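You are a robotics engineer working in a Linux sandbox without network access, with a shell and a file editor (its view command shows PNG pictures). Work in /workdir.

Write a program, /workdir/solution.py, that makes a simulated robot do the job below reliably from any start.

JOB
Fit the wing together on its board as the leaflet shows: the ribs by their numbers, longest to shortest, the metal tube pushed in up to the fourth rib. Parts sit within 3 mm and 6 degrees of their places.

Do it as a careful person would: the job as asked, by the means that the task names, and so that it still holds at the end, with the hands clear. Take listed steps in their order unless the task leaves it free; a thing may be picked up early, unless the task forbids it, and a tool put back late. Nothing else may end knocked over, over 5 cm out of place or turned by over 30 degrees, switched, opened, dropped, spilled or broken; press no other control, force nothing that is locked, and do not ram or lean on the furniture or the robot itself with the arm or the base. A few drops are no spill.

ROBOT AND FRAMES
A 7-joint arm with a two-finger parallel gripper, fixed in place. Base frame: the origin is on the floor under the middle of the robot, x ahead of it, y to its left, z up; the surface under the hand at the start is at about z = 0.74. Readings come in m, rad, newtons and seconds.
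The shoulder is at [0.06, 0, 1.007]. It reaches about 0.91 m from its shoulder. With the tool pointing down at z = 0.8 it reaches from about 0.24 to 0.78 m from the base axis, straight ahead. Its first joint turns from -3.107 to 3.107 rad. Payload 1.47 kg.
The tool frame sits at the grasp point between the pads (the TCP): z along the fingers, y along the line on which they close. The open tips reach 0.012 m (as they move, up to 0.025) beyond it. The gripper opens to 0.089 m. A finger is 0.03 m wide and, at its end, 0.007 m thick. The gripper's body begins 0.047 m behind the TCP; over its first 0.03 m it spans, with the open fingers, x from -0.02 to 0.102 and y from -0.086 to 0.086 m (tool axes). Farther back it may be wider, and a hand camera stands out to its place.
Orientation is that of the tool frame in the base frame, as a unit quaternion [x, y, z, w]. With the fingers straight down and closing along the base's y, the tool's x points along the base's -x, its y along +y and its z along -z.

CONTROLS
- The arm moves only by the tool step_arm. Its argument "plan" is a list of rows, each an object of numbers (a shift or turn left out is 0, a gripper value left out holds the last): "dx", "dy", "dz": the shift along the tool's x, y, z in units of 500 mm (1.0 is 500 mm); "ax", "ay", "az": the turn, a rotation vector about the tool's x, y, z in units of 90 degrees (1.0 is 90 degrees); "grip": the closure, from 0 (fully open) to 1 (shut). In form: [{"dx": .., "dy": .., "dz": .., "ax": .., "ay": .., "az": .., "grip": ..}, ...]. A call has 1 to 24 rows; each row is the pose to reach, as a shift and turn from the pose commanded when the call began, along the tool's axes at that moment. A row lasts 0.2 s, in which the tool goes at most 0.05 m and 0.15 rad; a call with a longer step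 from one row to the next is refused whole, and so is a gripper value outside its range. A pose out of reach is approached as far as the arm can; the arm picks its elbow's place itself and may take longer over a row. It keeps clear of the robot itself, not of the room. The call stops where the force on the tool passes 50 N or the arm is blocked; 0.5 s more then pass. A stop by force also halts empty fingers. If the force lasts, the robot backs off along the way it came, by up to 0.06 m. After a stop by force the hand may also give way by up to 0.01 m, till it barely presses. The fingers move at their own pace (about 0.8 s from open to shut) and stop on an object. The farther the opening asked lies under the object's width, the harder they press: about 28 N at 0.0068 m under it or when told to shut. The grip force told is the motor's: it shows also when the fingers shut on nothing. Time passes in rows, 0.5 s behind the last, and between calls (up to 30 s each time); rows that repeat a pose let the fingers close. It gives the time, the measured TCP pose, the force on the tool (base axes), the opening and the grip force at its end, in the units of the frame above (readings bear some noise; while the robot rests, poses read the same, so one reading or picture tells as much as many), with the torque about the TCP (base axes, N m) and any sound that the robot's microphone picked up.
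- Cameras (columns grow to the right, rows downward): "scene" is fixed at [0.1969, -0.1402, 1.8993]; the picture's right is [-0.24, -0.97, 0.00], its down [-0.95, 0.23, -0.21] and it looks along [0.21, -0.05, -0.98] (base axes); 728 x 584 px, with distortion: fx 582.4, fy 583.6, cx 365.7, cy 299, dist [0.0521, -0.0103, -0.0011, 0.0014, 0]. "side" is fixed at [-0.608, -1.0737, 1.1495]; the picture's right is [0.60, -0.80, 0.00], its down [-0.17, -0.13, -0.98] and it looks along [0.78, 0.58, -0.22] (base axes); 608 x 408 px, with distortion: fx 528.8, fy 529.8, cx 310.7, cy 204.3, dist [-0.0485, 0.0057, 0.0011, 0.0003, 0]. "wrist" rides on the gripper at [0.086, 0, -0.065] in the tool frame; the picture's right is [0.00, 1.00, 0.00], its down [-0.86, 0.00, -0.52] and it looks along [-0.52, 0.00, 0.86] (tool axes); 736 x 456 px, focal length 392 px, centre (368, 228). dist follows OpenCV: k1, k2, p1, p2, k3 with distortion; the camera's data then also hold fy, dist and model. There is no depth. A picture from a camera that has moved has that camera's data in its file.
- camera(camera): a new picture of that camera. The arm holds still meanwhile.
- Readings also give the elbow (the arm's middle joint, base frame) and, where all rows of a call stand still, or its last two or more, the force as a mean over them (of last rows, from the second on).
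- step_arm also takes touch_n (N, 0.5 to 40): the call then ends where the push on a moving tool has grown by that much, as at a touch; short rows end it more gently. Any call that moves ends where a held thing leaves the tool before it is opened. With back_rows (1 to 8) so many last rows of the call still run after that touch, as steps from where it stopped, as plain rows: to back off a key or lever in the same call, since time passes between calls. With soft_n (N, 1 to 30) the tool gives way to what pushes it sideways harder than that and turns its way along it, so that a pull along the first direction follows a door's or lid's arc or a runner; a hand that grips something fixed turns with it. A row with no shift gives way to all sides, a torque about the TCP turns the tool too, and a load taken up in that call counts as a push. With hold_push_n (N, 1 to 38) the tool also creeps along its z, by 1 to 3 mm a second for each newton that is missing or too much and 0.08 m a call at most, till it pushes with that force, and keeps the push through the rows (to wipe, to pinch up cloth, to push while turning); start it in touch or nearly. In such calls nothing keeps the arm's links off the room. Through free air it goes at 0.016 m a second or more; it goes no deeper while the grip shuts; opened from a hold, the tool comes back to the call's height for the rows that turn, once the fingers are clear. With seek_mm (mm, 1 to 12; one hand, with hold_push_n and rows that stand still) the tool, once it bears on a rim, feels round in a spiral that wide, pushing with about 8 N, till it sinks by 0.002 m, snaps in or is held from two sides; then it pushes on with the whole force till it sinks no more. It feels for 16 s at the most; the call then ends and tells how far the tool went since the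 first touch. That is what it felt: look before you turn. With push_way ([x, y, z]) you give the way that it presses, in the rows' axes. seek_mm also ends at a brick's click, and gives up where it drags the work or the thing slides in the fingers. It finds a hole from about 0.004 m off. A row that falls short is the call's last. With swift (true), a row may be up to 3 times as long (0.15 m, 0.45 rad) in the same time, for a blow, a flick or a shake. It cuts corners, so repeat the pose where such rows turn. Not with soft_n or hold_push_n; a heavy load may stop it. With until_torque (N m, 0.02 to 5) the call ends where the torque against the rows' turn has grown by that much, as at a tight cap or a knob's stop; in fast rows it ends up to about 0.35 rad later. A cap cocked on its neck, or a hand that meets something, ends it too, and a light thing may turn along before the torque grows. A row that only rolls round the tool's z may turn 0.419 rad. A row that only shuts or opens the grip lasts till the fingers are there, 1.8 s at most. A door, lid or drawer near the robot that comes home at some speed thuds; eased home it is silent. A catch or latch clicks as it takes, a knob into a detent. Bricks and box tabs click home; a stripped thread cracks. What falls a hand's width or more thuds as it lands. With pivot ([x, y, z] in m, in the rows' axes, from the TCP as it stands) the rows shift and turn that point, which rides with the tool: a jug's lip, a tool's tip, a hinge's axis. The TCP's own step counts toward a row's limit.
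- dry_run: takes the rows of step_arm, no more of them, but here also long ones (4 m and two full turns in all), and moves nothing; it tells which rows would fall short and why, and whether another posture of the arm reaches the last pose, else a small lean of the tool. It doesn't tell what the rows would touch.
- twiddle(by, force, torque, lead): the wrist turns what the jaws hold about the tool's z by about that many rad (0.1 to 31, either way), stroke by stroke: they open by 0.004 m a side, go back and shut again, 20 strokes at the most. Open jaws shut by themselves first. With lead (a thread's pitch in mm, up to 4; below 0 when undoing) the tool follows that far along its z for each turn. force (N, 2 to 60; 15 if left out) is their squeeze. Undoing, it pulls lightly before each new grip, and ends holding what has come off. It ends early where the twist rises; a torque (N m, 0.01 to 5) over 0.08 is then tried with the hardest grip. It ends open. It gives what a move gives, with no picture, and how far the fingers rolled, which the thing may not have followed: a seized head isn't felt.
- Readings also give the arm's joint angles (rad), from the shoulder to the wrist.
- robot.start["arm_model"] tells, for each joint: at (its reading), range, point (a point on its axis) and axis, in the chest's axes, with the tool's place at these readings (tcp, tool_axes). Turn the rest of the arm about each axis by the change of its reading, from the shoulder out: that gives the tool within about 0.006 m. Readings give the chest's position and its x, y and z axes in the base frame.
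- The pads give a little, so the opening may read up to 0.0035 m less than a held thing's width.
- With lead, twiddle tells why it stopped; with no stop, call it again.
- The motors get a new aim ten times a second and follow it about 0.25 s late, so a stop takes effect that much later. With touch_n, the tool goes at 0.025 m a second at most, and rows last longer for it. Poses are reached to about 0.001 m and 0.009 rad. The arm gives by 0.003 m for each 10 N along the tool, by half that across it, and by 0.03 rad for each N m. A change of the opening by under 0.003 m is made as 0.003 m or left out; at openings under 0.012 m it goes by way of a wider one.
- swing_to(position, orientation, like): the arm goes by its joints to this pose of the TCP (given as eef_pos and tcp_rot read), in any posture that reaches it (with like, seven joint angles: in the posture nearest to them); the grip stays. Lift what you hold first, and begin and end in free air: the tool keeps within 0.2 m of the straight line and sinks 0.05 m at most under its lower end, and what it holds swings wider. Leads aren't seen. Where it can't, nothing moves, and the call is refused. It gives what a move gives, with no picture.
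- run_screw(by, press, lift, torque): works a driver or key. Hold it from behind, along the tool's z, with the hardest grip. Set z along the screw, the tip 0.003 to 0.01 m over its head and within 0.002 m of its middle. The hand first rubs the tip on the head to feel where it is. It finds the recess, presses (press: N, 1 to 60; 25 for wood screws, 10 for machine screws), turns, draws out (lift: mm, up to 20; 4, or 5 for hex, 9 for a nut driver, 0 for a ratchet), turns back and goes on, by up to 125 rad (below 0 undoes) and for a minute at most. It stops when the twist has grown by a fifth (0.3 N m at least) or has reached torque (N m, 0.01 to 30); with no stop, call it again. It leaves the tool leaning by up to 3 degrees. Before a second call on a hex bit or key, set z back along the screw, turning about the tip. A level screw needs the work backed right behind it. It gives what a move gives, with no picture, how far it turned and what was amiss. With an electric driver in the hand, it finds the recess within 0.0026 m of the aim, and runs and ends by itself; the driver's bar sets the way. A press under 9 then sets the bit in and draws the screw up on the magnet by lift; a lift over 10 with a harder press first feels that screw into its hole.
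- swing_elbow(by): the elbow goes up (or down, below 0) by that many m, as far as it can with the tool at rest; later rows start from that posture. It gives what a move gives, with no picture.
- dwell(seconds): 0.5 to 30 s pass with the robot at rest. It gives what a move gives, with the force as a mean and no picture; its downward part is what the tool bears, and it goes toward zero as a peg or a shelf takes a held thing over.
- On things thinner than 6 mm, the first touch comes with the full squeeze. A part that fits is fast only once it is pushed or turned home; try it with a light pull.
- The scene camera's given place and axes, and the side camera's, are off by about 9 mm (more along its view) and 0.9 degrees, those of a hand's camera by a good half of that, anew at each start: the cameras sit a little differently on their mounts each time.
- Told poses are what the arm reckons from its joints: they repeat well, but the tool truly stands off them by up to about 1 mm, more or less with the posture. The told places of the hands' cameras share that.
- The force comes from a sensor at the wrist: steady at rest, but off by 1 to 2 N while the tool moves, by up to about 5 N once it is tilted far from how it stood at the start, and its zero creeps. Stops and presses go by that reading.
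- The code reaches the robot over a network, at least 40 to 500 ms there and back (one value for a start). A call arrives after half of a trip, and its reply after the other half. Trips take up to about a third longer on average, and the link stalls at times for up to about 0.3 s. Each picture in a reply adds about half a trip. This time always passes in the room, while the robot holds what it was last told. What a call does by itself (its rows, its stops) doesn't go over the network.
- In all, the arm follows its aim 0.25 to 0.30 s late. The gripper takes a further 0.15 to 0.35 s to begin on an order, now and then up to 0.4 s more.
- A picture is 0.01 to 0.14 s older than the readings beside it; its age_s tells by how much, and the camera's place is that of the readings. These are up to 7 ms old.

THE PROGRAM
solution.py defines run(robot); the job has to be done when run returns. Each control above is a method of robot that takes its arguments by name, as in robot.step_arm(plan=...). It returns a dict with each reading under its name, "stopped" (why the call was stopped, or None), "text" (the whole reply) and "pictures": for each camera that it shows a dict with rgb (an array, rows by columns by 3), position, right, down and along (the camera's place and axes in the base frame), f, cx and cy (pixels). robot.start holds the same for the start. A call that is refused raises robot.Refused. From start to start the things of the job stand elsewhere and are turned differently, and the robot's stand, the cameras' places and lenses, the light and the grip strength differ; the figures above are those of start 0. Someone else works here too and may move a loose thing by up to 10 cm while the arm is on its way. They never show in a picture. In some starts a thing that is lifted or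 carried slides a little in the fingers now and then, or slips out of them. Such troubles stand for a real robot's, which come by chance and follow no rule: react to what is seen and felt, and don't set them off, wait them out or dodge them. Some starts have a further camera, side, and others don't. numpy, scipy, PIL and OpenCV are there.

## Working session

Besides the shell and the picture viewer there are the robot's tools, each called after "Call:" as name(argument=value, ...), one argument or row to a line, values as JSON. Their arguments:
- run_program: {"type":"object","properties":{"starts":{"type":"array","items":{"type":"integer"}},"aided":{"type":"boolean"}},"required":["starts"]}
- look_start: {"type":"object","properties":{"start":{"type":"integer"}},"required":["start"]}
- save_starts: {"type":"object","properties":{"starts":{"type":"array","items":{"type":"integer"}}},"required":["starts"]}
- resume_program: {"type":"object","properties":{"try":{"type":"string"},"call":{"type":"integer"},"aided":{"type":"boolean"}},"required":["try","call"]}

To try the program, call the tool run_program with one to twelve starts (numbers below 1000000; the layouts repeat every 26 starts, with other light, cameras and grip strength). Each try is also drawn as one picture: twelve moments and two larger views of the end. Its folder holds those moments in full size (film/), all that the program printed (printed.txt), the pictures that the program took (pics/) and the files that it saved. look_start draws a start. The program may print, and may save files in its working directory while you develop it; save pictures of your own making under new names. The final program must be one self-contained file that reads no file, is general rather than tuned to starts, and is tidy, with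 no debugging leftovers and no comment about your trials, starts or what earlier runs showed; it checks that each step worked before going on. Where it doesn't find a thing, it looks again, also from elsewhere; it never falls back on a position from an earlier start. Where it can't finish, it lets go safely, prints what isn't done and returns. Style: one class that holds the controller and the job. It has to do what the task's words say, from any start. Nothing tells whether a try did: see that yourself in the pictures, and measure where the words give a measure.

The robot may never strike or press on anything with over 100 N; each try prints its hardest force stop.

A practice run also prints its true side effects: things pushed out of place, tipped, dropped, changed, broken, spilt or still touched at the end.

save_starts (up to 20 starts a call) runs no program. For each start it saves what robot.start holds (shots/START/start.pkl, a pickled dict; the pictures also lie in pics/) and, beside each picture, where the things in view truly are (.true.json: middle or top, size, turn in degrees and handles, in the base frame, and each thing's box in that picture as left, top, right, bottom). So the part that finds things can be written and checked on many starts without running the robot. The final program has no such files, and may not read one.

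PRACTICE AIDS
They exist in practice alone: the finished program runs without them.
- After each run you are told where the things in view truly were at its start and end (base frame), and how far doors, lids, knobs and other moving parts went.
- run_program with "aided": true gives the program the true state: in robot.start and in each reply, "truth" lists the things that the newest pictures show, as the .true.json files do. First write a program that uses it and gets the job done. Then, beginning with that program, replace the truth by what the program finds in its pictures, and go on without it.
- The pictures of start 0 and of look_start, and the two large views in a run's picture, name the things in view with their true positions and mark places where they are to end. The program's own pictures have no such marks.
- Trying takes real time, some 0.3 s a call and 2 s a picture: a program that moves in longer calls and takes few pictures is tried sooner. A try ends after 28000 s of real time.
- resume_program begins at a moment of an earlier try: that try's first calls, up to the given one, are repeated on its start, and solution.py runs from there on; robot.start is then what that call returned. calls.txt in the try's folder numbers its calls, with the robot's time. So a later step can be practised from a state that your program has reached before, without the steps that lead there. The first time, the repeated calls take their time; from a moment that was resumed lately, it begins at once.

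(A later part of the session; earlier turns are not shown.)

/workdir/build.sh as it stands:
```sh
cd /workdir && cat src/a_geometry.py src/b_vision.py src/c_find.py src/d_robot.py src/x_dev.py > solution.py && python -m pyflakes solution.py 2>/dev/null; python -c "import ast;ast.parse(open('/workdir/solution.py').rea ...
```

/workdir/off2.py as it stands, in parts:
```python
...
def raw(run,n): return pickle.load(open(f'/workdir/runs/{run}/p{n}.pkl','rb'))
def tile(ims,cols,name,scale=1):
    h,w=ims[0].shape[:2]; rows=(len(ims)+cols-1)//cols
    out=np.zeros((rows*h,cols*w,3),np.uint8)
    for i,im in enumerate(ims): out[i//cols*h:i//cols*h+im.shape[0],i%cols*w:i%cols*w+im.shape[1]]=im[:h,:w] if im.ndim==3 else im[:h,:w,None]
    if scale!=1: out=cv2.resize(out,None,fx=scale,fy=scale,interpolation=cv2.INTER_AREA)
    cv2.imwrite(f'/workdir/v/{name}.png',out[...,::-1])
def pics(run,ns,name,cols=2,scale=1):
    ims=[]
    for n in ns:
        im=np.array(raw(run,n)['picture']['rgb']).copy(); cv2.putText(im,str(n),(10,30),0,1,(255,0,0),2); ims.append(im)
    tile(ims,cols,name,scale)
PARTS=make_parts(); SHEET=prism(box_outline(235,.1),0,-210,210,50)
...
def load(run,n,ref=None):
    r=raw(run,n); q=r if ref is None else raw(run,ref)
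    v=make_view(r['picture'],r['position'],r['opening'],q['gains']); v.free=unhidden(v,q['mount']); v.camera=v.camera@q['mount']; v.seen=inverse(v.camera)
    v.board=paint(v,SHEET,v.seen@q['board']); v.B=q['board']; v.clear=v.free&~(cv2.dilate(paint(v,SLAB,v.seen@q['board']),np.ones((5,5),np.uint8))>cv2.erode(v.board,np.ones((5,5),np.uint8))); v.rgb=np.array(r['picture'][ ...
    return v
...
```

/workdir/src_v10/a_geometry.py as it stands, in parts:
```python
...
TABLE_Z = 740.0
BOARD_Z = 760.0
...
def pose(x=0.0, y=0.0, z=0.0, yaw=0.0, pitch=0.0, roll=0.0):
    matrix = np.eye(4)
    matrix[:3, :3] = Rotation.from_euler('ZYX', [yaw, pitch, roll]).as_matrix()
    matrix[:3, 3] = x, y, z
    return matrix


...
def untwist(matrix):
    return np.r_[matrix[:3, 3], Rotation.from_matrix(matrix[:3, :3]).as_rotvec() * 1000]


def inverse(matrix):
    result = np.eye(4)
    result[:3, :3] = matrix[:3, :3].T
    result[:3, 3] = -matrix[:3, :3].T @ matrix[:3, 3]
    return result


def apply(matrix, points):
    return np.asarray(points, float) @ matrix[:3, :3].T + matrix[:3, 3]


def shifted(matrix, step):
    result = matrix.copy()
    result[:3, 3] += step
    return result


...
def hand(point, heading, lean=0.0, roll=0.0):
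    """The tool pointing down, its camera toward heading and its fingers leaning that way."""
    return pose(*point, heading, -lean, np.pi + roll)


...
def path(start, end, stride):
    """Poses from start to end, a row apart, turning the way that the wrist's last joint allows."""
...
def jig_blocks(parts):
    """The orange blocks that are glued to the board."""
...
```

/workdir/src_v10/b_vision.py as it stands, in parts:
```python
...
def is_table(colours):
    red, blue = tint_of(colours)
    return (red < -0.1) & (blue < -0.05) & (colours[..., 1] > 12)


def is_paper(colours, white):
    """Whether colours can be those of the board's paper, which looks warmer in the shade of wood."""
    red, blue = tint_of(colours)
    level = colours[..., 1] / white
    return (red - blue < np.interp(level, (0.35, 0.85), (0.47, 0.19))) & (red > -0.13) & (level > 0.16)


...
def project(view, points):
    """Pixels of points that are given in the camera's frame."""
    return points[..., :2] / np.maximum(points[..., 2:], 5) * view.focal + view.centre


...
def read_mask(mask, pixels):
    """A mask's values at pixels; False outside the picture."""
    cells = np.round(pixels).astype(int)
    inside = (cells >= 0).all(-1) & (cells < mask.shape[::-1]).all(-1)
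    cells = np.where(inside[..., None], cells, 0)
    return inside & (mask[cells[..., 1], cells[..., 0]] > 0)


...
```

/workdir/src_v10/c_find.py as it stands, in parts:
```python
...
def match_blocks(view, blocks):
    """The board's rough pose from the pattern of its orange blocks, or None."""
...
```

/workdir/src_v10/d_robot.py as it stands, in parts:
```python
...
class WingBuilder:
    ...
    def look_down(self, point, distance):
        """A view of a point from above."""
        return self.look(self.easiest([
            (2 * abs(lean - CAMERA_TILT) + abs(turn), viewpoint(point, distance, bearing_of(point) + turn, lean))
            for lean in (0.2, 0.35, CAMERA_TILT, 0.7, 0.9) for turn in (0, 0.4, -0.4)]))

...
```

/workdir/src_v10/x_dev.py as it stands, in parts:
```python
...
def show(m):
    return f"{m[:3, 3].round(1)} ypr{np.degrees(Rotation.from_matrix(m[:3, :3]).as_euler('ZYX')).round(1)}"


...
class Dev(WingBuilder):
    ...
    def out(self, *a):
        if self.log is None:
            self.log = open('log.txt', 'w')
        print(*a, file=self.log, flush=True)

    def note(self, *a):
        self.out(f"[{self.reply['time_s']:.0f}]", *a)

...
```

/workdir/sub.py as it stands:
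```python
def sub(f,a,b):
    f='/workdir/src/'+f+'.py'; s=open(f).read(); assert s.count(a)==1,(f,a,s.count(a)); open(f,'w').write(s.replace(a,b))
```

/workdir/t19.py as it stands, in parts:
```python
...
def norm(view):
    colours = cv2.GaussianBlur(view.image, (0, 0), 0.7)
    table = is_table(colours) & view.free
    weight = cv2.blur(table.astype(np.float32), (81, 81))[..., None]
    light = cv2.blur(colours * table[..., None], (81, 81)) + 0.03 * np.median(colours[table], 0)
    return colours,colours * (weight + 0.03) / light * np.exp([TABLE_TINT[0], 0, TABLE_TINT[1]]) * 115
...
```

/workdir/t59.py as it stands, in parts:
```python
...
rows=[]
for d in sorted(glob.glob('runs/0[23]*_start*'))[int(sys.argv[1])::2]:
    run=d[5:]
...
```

```bash
cd /workdir && ls runs/036_start114/film runs/036_start114/pics | head -30; python - <<'E'
from off2 import *
r=raw('036_start114',24); print(r['board'])
pics('036_start114',[1,2,3,4,5,6,7,8,9],'a',3,0.7)
E
```

```text
runs/036_start114/film:
00_0s.png
01_78s.png
02_129s.png
03_263s.png
04_413s.png
05_715s.png
06_889s.png
07_1216s.png
08_1497s.png
09_2041s.png
10_2381s.png
11_2738s.png

runs/036_start114/pics:
000_scene.json
000_scene.png
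000_side.json
000_side.png
000_wrist.json
000_wrist.png
002_wrist.json
002_wrist.png
009_wrist.json
009_wrist.png
015_wrist.json
015_wrist.png
021_wrist.json
021_wrist.png
027_wrist.json
[[  -0.      1.      0.    424.97]
 [  -1.     -0.      0.   -150.56]
 [   0.      0.      1.    759.78]
 [   0.      0.      0.      1.  ]]
```

View /workdir/runs/036_start114/film.png

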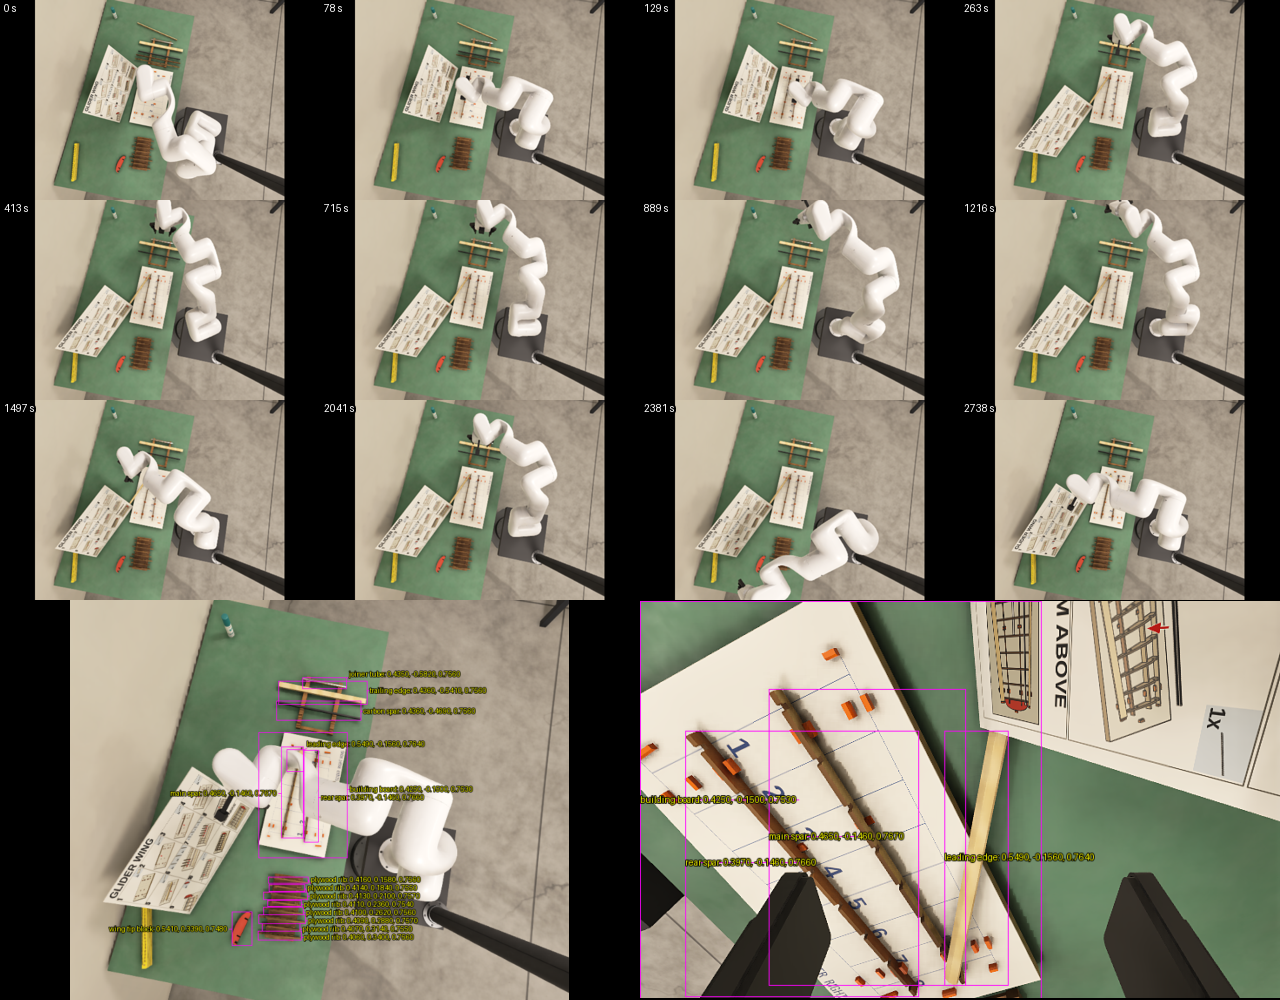

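```bash
cd /workdir && cat runs/036_start114/pics/000_scene.json | head -c 800; echo; python - <<'E'
from off2 import *
import json
ims=[]
for run in ['036_start114','036_start113','036_start115','036_start116','036_start117','036_start118']:
    j=json.load(open(f'runs/{run}/pics/000_scene.json')); im=cv2.imread(f'runs/{run}/pics/000_scene.png')[...,::-1].copy()
    B=raw(run,14)['board']
    R=np.array([j['right'],j['down'],j['along']]); P=np.array(j['position'])*1000
    def pr(p):
        q=(apply(B,p)-P)@R.T
        K=np.array([[j['f'],0,j['cx']],[0,j.get('fy',j['f']),j['cy']],[0,0,1]])
        return cv2.projectPoints(q.reshape(-1,1,3),np.zeros(3),np.zeros(3),K,np.array(j.get('dist',[0]*5),float))[0].reshape(-1,2)
    im=cv2.resize(im,None,fx=2,fy=2)
    for pts,c in (([(-210,-117,0),(210,-117,0),(210,117,0),(-210,117,0)],(0,0,255)),([(-270,220,0),(270,220,0),(270,285,260),(-270,285,260)],(255,0,0)),([(-270,150,-20),(270,150,-20)],(255,255,0))):
        cv2.polylines(im,[(pr(np.array(pts,float))*2).astype(np.int32)],True,c,1)
    c=(pr(np.array([(0,200,0.)]))[0]*2).astype(int)
    im=np.pad(im,((400,400),(400,400),(0,0)))[c[1]+400-330:c[1]+400+330,c[0]+400-330:c[0]+400+330]
    ims.append(im)
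tile(ims,3,'a',0.8)
E
```

```text
{"position": [0.3402, 0.0688, 1.9304], "right": [-0.9818, -0.19, 0.0], "down": [-0.1875, 0.9688, -0.162], "along": [0.0308, -0.1591, -0.9868], "f": 482.2, "cx": 365.7, "cy": 299.0, "fy": 483.2, "dist": [0.0521, -0.0103, -0.0011, 0.0014, 0], "model": "radial", "age_s": 0.11}
```

View /workdir/v/a.png

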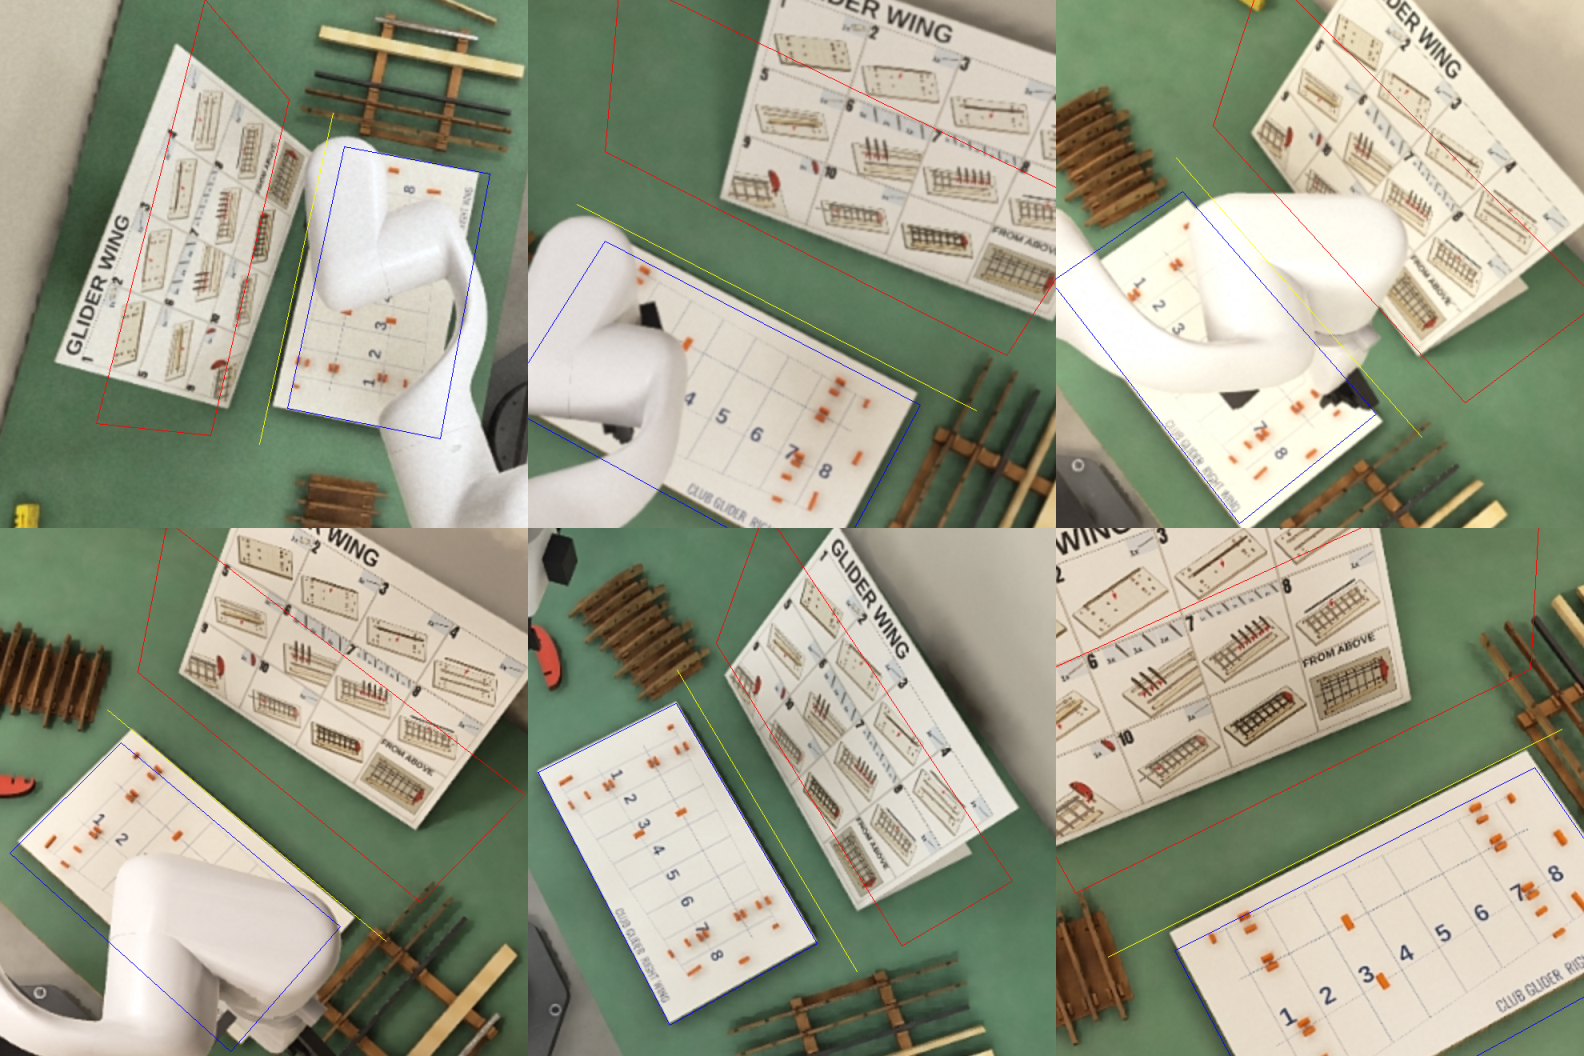

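```bash
cd /workdir && cat > t70.py <<'E'
from off2 import *
import json,re
runs={}
for d in sorted(glob.glob('runs/0[23]*_start*')):
    s=int(d.split('start')[1])
    if os.path.exists(d+'/p14.pkl') and os.path.exists(d+'/p9.pkl') and raw(d[5:],14)['board'] is not None and raw(d[5:],14)['time']<130: runs[s%26]=d[5:]
print(len(runs),runs)
ims=[]
for k in sorted(runs):
    run=runs[k]; acc=np.zeros((260,900,3),np.float32); w=np.zeros((260,900,1),np.float32)
    B=raw(run,14)['board']
    for n in (1,2):
        v=load(run,n,14)
        U,V=np.meshgrid(np.arange(-450,450),np.arange(360,100,-1))
        P=apply(v.seen@B,np.dstack([U,V,U*0-20.]))
        px=project(v,P).astype(np.float32)
        im=cv2.remap(v.rgb,px[...,0],px[...,1],cv2.INTER_LINEAR); m=read_mask(v.free,px)[...,None]&(P[...,2:]>10)
        acc=np.where(m,im,acc)
    acc=acc.astype(np.uint8)
    for vv in (150,200,250): cv2.line(acc,(0,360-vv),(900,360-vv),(255,0,0),1)
    for uu in (-300,0,300): cv2.line(acc,(450+uu,0),(450+uu,260),(255,0,0),1)
    cv2.putText(acc,run[9:],(5,30),0,1,(255,255,0),2)
    ims.append(acc)
tile(ims,3,'a',0.62)
E
python t70.py
```

```text
26 {0: '033_start104', 1: '032_start79', 2: '033_start106', 3: '033_start107', 18: '036_start122', 5: '033_start109', 6: '026_start6', 7: '033_start111', 10: '036_start114', 22: '033_start100', 23: '033_start101', 24: '033_start102', 4: '033_start108', 8: '036_start112', 9: '036_start113', 11: '036_start115', 12: '036_start116', 13: '036_start117', 16: '032_start68', 15: '036_start119', 17: '036_start121', 19: '032_start71', 20: '032_start72', 14: '036_start118', 21: '032_start73', 25: '033_start103'}
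```

View /workdir/v/a.png

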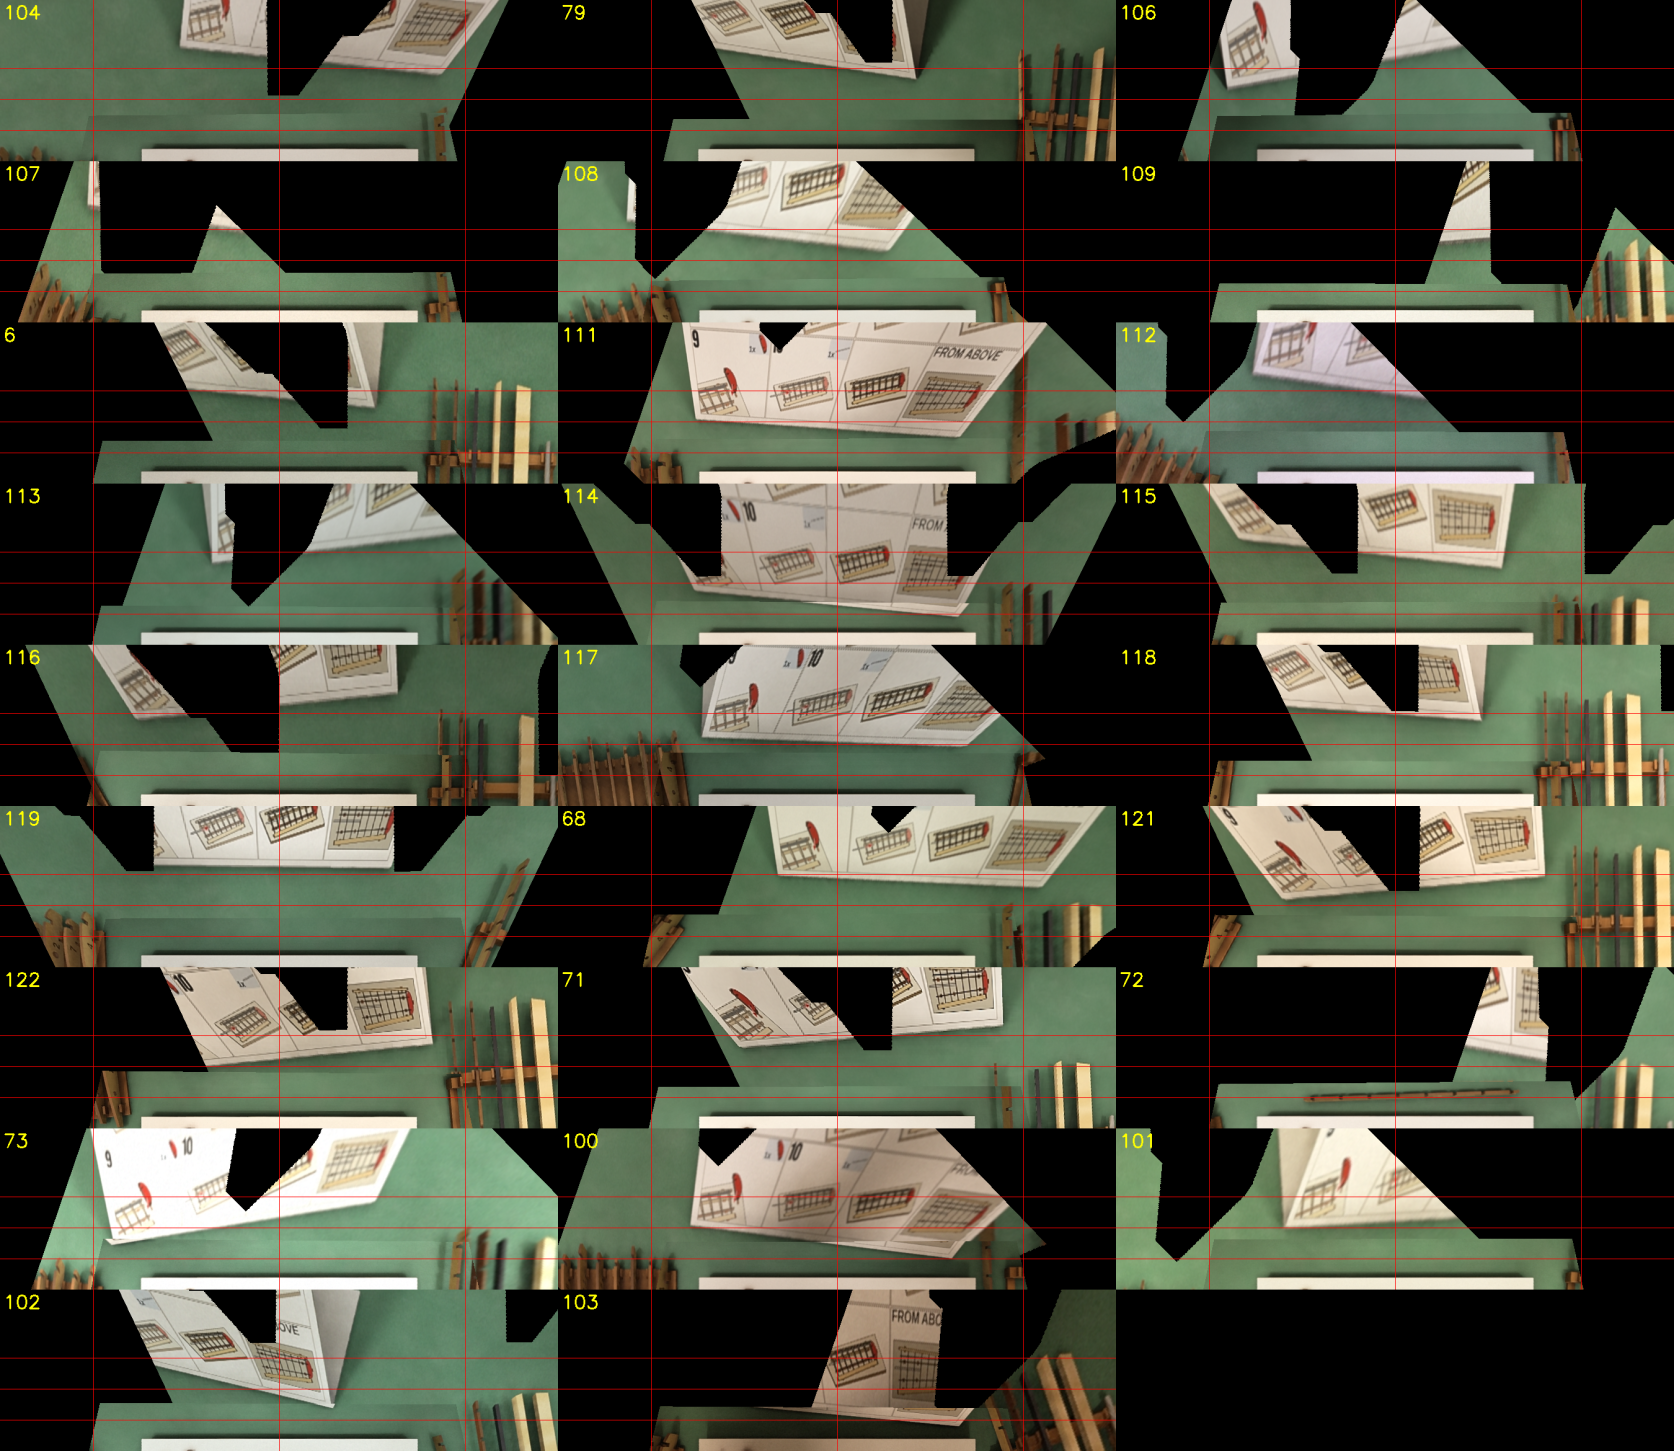

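```bash
cd /workdir && cat > t71.py <<'E'
from off2 import *
import json
from scipy.optimize import least_squares
# scene picture of start 114/117: draw candidate leaflets
ims=[]
for run,foot in (('036_start114',((-230,192),(200,147))),('036_start117',((-217,212),(208,198))),('033_start111',((-227,203),(196,176)))):
    j=json.load(open(f'runs/{run}/pics/000_side.json')) if os.path.exists(f'runs/{run}/pics/000_side.json') else None
    for cam in ('scene','side'):
        if not os.path.exists(f'runs/{run}/pics/000_{cam}.json'): continue
        j=json.load(open(f'runs/{run}/pics/000_{cam}.json')); im=cv2.imread(f'runs/{run}/pics/000_{cam}.png')[...,::-1].copy()
        B=raw(run,14)['board']; R=np.array([j['right'],j['down'],j['along']]); P=np.array(j['position'])*1000
        def pr(p):
            q=(apply(B,p)-P)@R.T
            K=np.array([[j['f'],0,j['cx']],[0,j.get('fy',j['f']),j['cy']],[0,0,1]])
            return cv2.projectPoints(q.reshape(-1,1,3),np.zeros(3),np.zeros(3),K,np.array(j.get('dist',[0]*5),float))[0].reshape(-1,2)
        im=cv2.resize(im,None,fx=2,fy=2)
        (a,b)=np.array(foot,float); d=(b-a)/np.linalg.norm(b-a); n=np.array([-d[1],d[0]])
        for th,c in ((15,(255,0,0)),(25,(0,0,255)),(35,(255,0,255))):
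            up=np.r_[n*np.sin(np.radians(th)),np.cos(np.radians(th))]*297
            pts=np.array([np.r_[a,-20],np.r_[b,-20],np.r_[b,-20]+up,np.r_[a,-20]+up])
            cv2.polylines(im,[(pr(pts)*2).astype(np.int32)],True,c,1)
        c=(pr(np.array([(0,250,100.)]))[0]*2).astype(int)
        ims.append(np.pad(im,((400,400),(400,400),(0,0)))[c[1]+400-330:c[1]+400+330,c[0]+400-330:c[0]+400+330])
tile(ims,3,'a',0.8)
E
python t71.py
```

```text
(no output)
```

View /workdir/v/a.png

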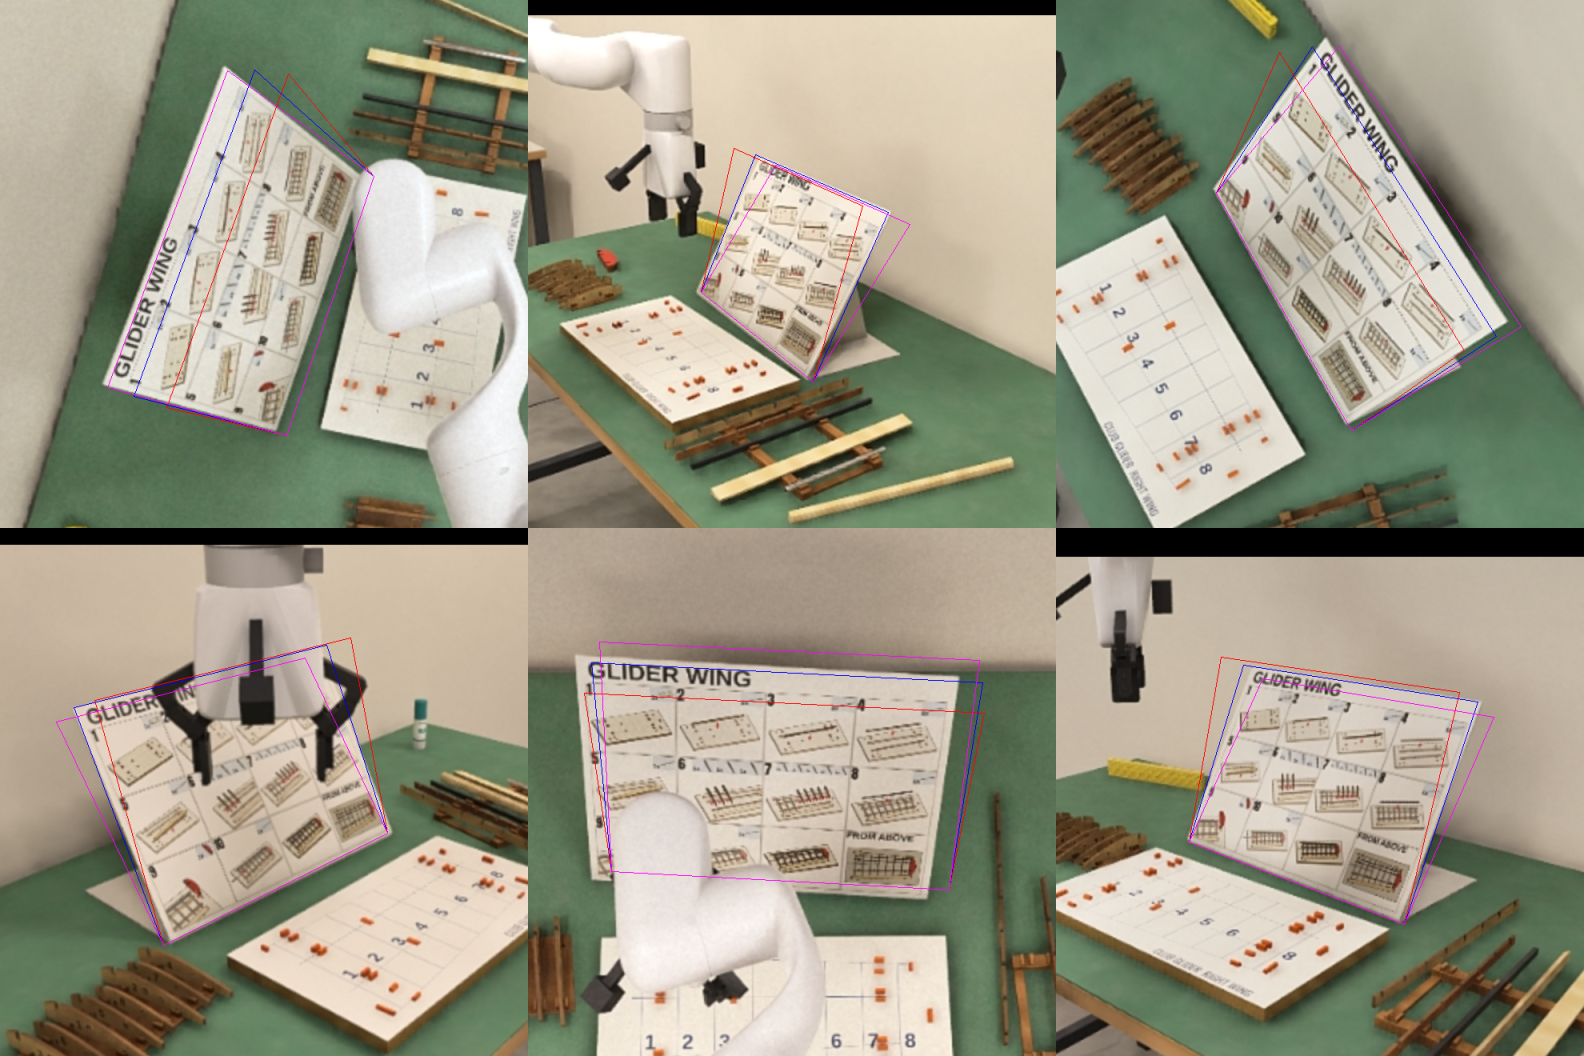

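```bash
cd /workdir && python - <<'E'
from sub import sub
sub('c_find','''    _, _, stats, middles = cv2.connectedComponentsWithStats(orange.astype(np.uint8))
''','''    orange &= cv2.blur(is_paper(colours, view.white).astype(np.float32), (31, 31)) > 0.3
    _, _, stats, middles = cv2.connectedComponentsWithStats(orange.astype(np.uint8))
''')
sub('c_find','''def wing_masks(''','''def find_leaflet(view, board):
    """The pose of the leaflet's lower edge, at which the bare table ends beyond the board."""
    bare = np.where(is_table(view.image), 1, -1).astype(np.float32) * view.free
    points = np.array(list(product(range(-245, 246, 10), (-8, 8), [0])))
    signs = np.where((abs(points[:, 0]) < 210) & (points[:, 1] > 0), -1, 1)
    steps = np.array(list(product(range(-200, 201, 10), range(130, 360, 5), [TABLE_Z - BOARD_Z]))) @ board[:3, :3].T
    options = []
    for yaw in np.radians(np.arange(-24, 25, 2)):
        scores = read_map(view, bare, apply(board @ pose(yaw=yaw), points) + steps[:, None]) @ signs
        options.append((scores.max(), shifted(board @ pose(yaw=yaw), steps[scores.argmax()])))
    return max(options, key=lambda option: option[0])[1]


def wing_masks(''')
sub('b_vision','''def colours_at(''','''def read_map(view, layer, points):
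    """A map's values where the picture shows a table of points; 0 outside the picture."""
    pixels = project(view, apply(view.seen, points)).astype(np.float32)
    return cv2.remap(layer, pixels[..., 0], pixels[..., 1], cv2.INTER_LINEAR)


def colours_at(''')
sub('c_find','''    pixels = project(view, apply(view.seen, points)).astype(np.float32)
    return cv2.remap(layer, pixels[..., 0], pixels[..., 1], cv2.INTER_LINEAR), middle
''','''    return read_map(view, layer, points), middle
''')
sub('c_find','''        scores = 0
        for view, layer in zip(views, layers):
            pixels = project(view, apply(view.seen, points)).astype(np.float32)
            scores += cv2.remap(layer, pixels[..., 0], pixels[..., 1], cv2.INTER_LINEAR).mean(1)
''','''        scores = sum(read_map(view, layer, points).mean(1) for view, layer in zip(views, layers))
''')
sub('d_robot','''        if self.bench is not None:
            u, v, z = apply(inverse(self.bench), points).T
            depth = max(depth, np.min([270 - abs(u), v - 220 - 0.25 * z, 260 - z], 0).max())
''','''        if self.leaflet is not None:
            x, y, z = apply(inverse(self.leaflet), points).T
            depth = max(depth, np.min([245 - abs(x), y + 35 - 0.48 * z, 290 - z], 0).max())
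''')
sub('d_robot','''        self.rack = None            # the pose of the ribs' rack
''','''        self.leaflet = None         # the pose of the leaflet's lower edge
        self.rack = None            # the pose of the ribs' rack
''')
sub('d_robot','''        self.bench = self.board if first else self.bench
''','''        if first:
            self.bench = self.board
            self.leaflet = find_leaflet(self.look_down(apply(self.board, (0, 150, -20)), 430), self.board)
            self.note('leaflet', show(inverse(self.board) @ self.leaflet))  #DEV
''')
sub('d_robot','''"""Finds the board; the first time, more views of it also tell how the camera sits on the hand."""''','''"""Finds the board; the first time also the leaflet, and from more views how the camera sits on the hand."""''')
sub('x_dev',"rack=self.rack), open","rack=self.rack, leaflet=self.leaflet), open")
sub('x_dev',"            d.rack = s.get('rack')\n","            d.rack, d.leaflet = s.get('rack'), s.get('leaflet')\n")
E
cat mkresume.py; cat > t72.py <<'E'
from off2 import *
import time
blocks=jig_blocks(PARTS)
for d in sorted(glob.glob('runs/03[236]_start*')):
    run=d[5:]
    if not os.path.exists(d+'/p14.pkl'): continue
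    ref=[n for n in range(9,60) if os.path.exists(f'{d}/p{n}.pkl') and raw(run,n)['board'] is not None][:1]
    if not ref: continue
    ref=ref[0]; B=raw(run,ref)['board']; out=[]
    for n in range(1,min(4,ref-6)):
        v=load(run,n,ref); r=match_blocks(v,blocks)
        out.append('none' if r is None else untwist(inverse(B)@r)[[0,1,5]].round().tolist())
    print(run,ref,out)
E
python t72.py
```

```text
import sys,pickle,base64,os
os.system('sh /workdir/build.sh')
r=pickle.load(open(f'/workdir/runs/{sys.argv[1]}/p{sys.argv[2]}.pkl','rb')); r.pop('picture'); r['count']=int(sys.argv[3])
open('/workdir/solution.py','a').write(f"\nSTATE = {base64.b64encode(pickle.dumps(r))!r}\n")
032_start67 9 [[-0.0, 0.0, 1.0], [0.0, 0.0, 1.0]]
032_start68 9 [[-1.0, 0.0, -0.0], [1.0, 0.0, -0.0]]
032_start69 9 [[-0.0, 1.0, 0.0], [1.0, 0.0, 0.0]]
032_start70 9 [[1.0, 1.0, -2.0], [1.0, 0.0, -2.0]]
032_start71 9 [[-1.0, 1.0, -1.0], [1.0, -0.0, -1.0]]
032_start72 9 [[-1.0, -0.0, -0.0], [1.0, 0.0, -0.0]]
032_start73 9 [[1.0, 0.0, -1.0], [1.0, -0.0, -1.0]]
032_start78 9 [[0.0, -0.0, -2.0], [0.0, -0.0, -2.0]]
032_start79 9 [[-0.0, 1.0, -1.0], [0.0, 1.0, -1.0]]
032_start80 9 [[-0.0, 0.0, 0.0], [1.0, -0.0, 0.0]]
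032_start81 9 [[-1.0, -0.0, 0.0], [0.0, -0.0, 0.0]]
032_start82 9 [[-0.0, 0.0, -1.0], [1.0, 0.0, -1.0]]
033_start100 9 [[-3.0, -0.0, -0.0], [0.0, 0.0, -0.0]]
033_start101 9 [[1.0, 1.0, -1.0], [1.0, 0.0, -1.0]]
033_start102 9 [[1.0, -0.0, 2.0], [1.0, -0.0, 2.0]]
033_start103 9 [[-0.0, -1.0, -0.0], [0.0, -0.0, -0.0]]
033_start104 9 [[-3.0, 0.0, 0.0], [0.0, 0.0, 0.0]]
033_start106 9 [[0.0, 1.0, -1.0], [0.0, 0.0, -1.0]]
033_start107 9 [[-2.0, -2.0, 0.0], [1.0, 0.0, 0.0]]
033_start108 9 [[0.0, -0.0, 1.0], [1.0, 0.0, 1.0]]
033_start109 9 [[0.0, -1.0, -1.0], [0.0, 0.0, -1.0]]
033_start111 9 [[1.0, 1.0, -0.0], [1.0, 0.0, -0.0]]
036_start112 9 [[-1.0, 0.0, 1.0], [0.0, 0.0, 1.0]]
036_start113 9 [[-1.0, 0.0, 1.0], [0.0, 0.0, 1.0]]
036_start114 9 [[-0.0, 0.0, 0.0], [0.0, 0.0, 0.0]]
036_start115 9 [[-0.0, -0.0, -2.0], [0.0, 0.0, -2.0]]
036_start116 9 [[1.0, -1.0, 0.0], [1.0, 0.0, 0.0]]
036_start117 9 [[-1.0, 0.0, 0.0], [0.0, 0.0, 0.0]]
036_start118 9 [[0.0, 1.0, 1.0], [0.0, 0.0, 1.0]]
036_start119 9 [[-1.0, 1.0, 1.0], [1.0, 0.0, 1.0]]
036_start121 9 [[1.0, 1.0, 2.0], [1.0, 0.0, 2.0]]
036_start122 9 [[0.0, 0.0, 2.0], [1.0, 0.0, 2.0]]
036_start123 42 [[-2.0, 1.0, 2.0], [-1.0, 0.0, 2.0], 'none']
```

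```bash
cd /workdir && python - <<'E'
from off2 import *
blocks=jig_blocks(PARTS); run='036_start123'; B=raw(run,42)['board']
new=match_blocks
src=open('src_v10/c_find.py').read(); g=dict(globals()); exec(src,g); old=g['match_blocks']
for n in (1,2,3,9,10,17,18,25,26,33,34,35,36):
    v=load(run,n,42); r=raw(run,n)
    v2=load(run,n,42); v2.camera=v2.camera@inverse(raw(run,42)['mount']); v2.seen=inverse(v2.camera)
    print(n,r['gains'],[None if x is None else untwist(inverse(B)@x)[[0,1,5]].round().tolist() for x in (old(v2,blocks),new(v2,blocks))])
for run in ('036_start114','036_start117','033_start111','032_start73','032_start68','036_start119'):
    v=load(run,1,14); t=time.time(); L=find_leaflet(v,v.B); print(run,untwist(inverse(v.B)@L)[[0,1,5]].round(),round(time.time()-t,2))
E
grep -n "calibrated\|#pic" runs/036_start123/log.txt | head -12 | cut -c1-150
```

```text
1 None [[-281.0, -111.0, 2201.0], [-4.0, 2.0, 2.0]]
2 [0.94 1.   1.15] [[-359.0, -150.0, 1965.0], [1.0, 3.0, 2.0]]
3 [0.94 1.   1.15] [None, None]
9 [0.94 1.   1.15] [[-355.0, -177.0, 1729.0], None]
10 [0.94 1.   1.15] [[-364.0, -168.0, 1703.0], None]
17 [0.94 1.   1.15] [[-372.0, -179.0, 1625.0], None]
18 [0.94 1.   1.15] [[-353.0, -151.0, 1991.0], None]
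25 [0.94 1.   1.15] [[-355.0, -187.0, -1386.0], None]
26 [0.94 1.   1.15] [[-443.0, 86.0, -810.0], None]
33 [0.94 1.   1.15] [None, None]
34 [0.94 1.   1.15] [[3.0, -2.0, 2.0], [3.0, -2.0, 2.0]]
35 [0.94 1.   1.15] [[2.0, -2.0, 2.0], [2.0, -2.0, 2.0]]
36 [0.94 1.   1.15] [[1.0, -2.0, 2.0], [1.0, -2.0, 2.0]]
036_start114 [-20. 165. -70.] 0.19
036_start117 [ -0. 200. -35.] 0.21
033_start111 [-20. 185. -70.] 0.19
032_start73 [-60. 205. 140.] 0.19
032_start68 [110. 240. -70.] 0.2
036_start119 [-30. 260.   0.] 0.19
2:   #pic 1 e[ 0.   0.2  0.  -0.6  0.2  0.3] j[0.522, -0.028, 0.005, 1.911, 0.0, 1.255, -2.611]
7:   #pic 2 e[-0.1  0.  -0.1 -2.4 -1.1 -2.3] j[0.41, -0.452, 0.161, 2.412, 0.391, 1.223, -1.791]
11:   #pic 3 e[-0.   0.5  0.2 -0.1  2.9 -0.3] j[1.81, -0.459, -0.691, 2.733, -0.398, 0.812, -0.511]
15:   #pic 4 e[-0.2 -0.  -0.3  2.  -1.5  3. ] j[0.988, 0.112, -0.178, 2.318, 0.175, 0.682, -1.283]
19:   #pic 5 e[-0.2  0.4 -0.1  0.4 -2.3  0.2] j[0.595, -0.478, 0.62, 2.82, 0.398, 0.761, 0.471]
23:   #pic 6 e[-0.5  0.3  0.1  3.2 -3.9  0.9] j[0.915, 0.194, -0.084, 2.196, 0.028, 0.756, 0.421]
27:   #pic 7 e[ 0.5  0.1 -0.2  0.5  0.3  4.4] j[0.377, 0.169, 0.469, 2.194, -0.108, 0.803, -2.615]
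31:   #pic 8 e[ 0.4 -0.3 -0.5 -2.4  2.   0.9] j[1.763, -0.475, -0.672, 2.806, -0.421, 0.764, -2.075]
32:[67] calibrated [ -7.8  -10.53  -8.87 -47.24  37.84   1.18  11.83   1.84   0.02  17.72] 52
37:   #pic 9 e[-0.  -0.5  0.1 -2.2  2.1  0.9] j[1.74, -0.595, -0.6, 2.742, -0.396, 0.949, -2.07]
42:   #pic 10 e[ 0.2  0.4 -0.1  0.2 -0.4  1.7] j[0.557, -0.545, 0.33, 2.501, 0.471, 1.011, -1.094]
46:   #pic 11 e[ 0.  -0.1  0.4 -2.   1.9  2.5] j[1.208, -0.293, 0.037, 2.686, 0.012, 0.745, -0.466]
```

```bash
cd /workdir && sh build.sh && printf '\nLIMIT = 22\n' >> solution.py && python -c "import solution"
```

```text
(no output)
```

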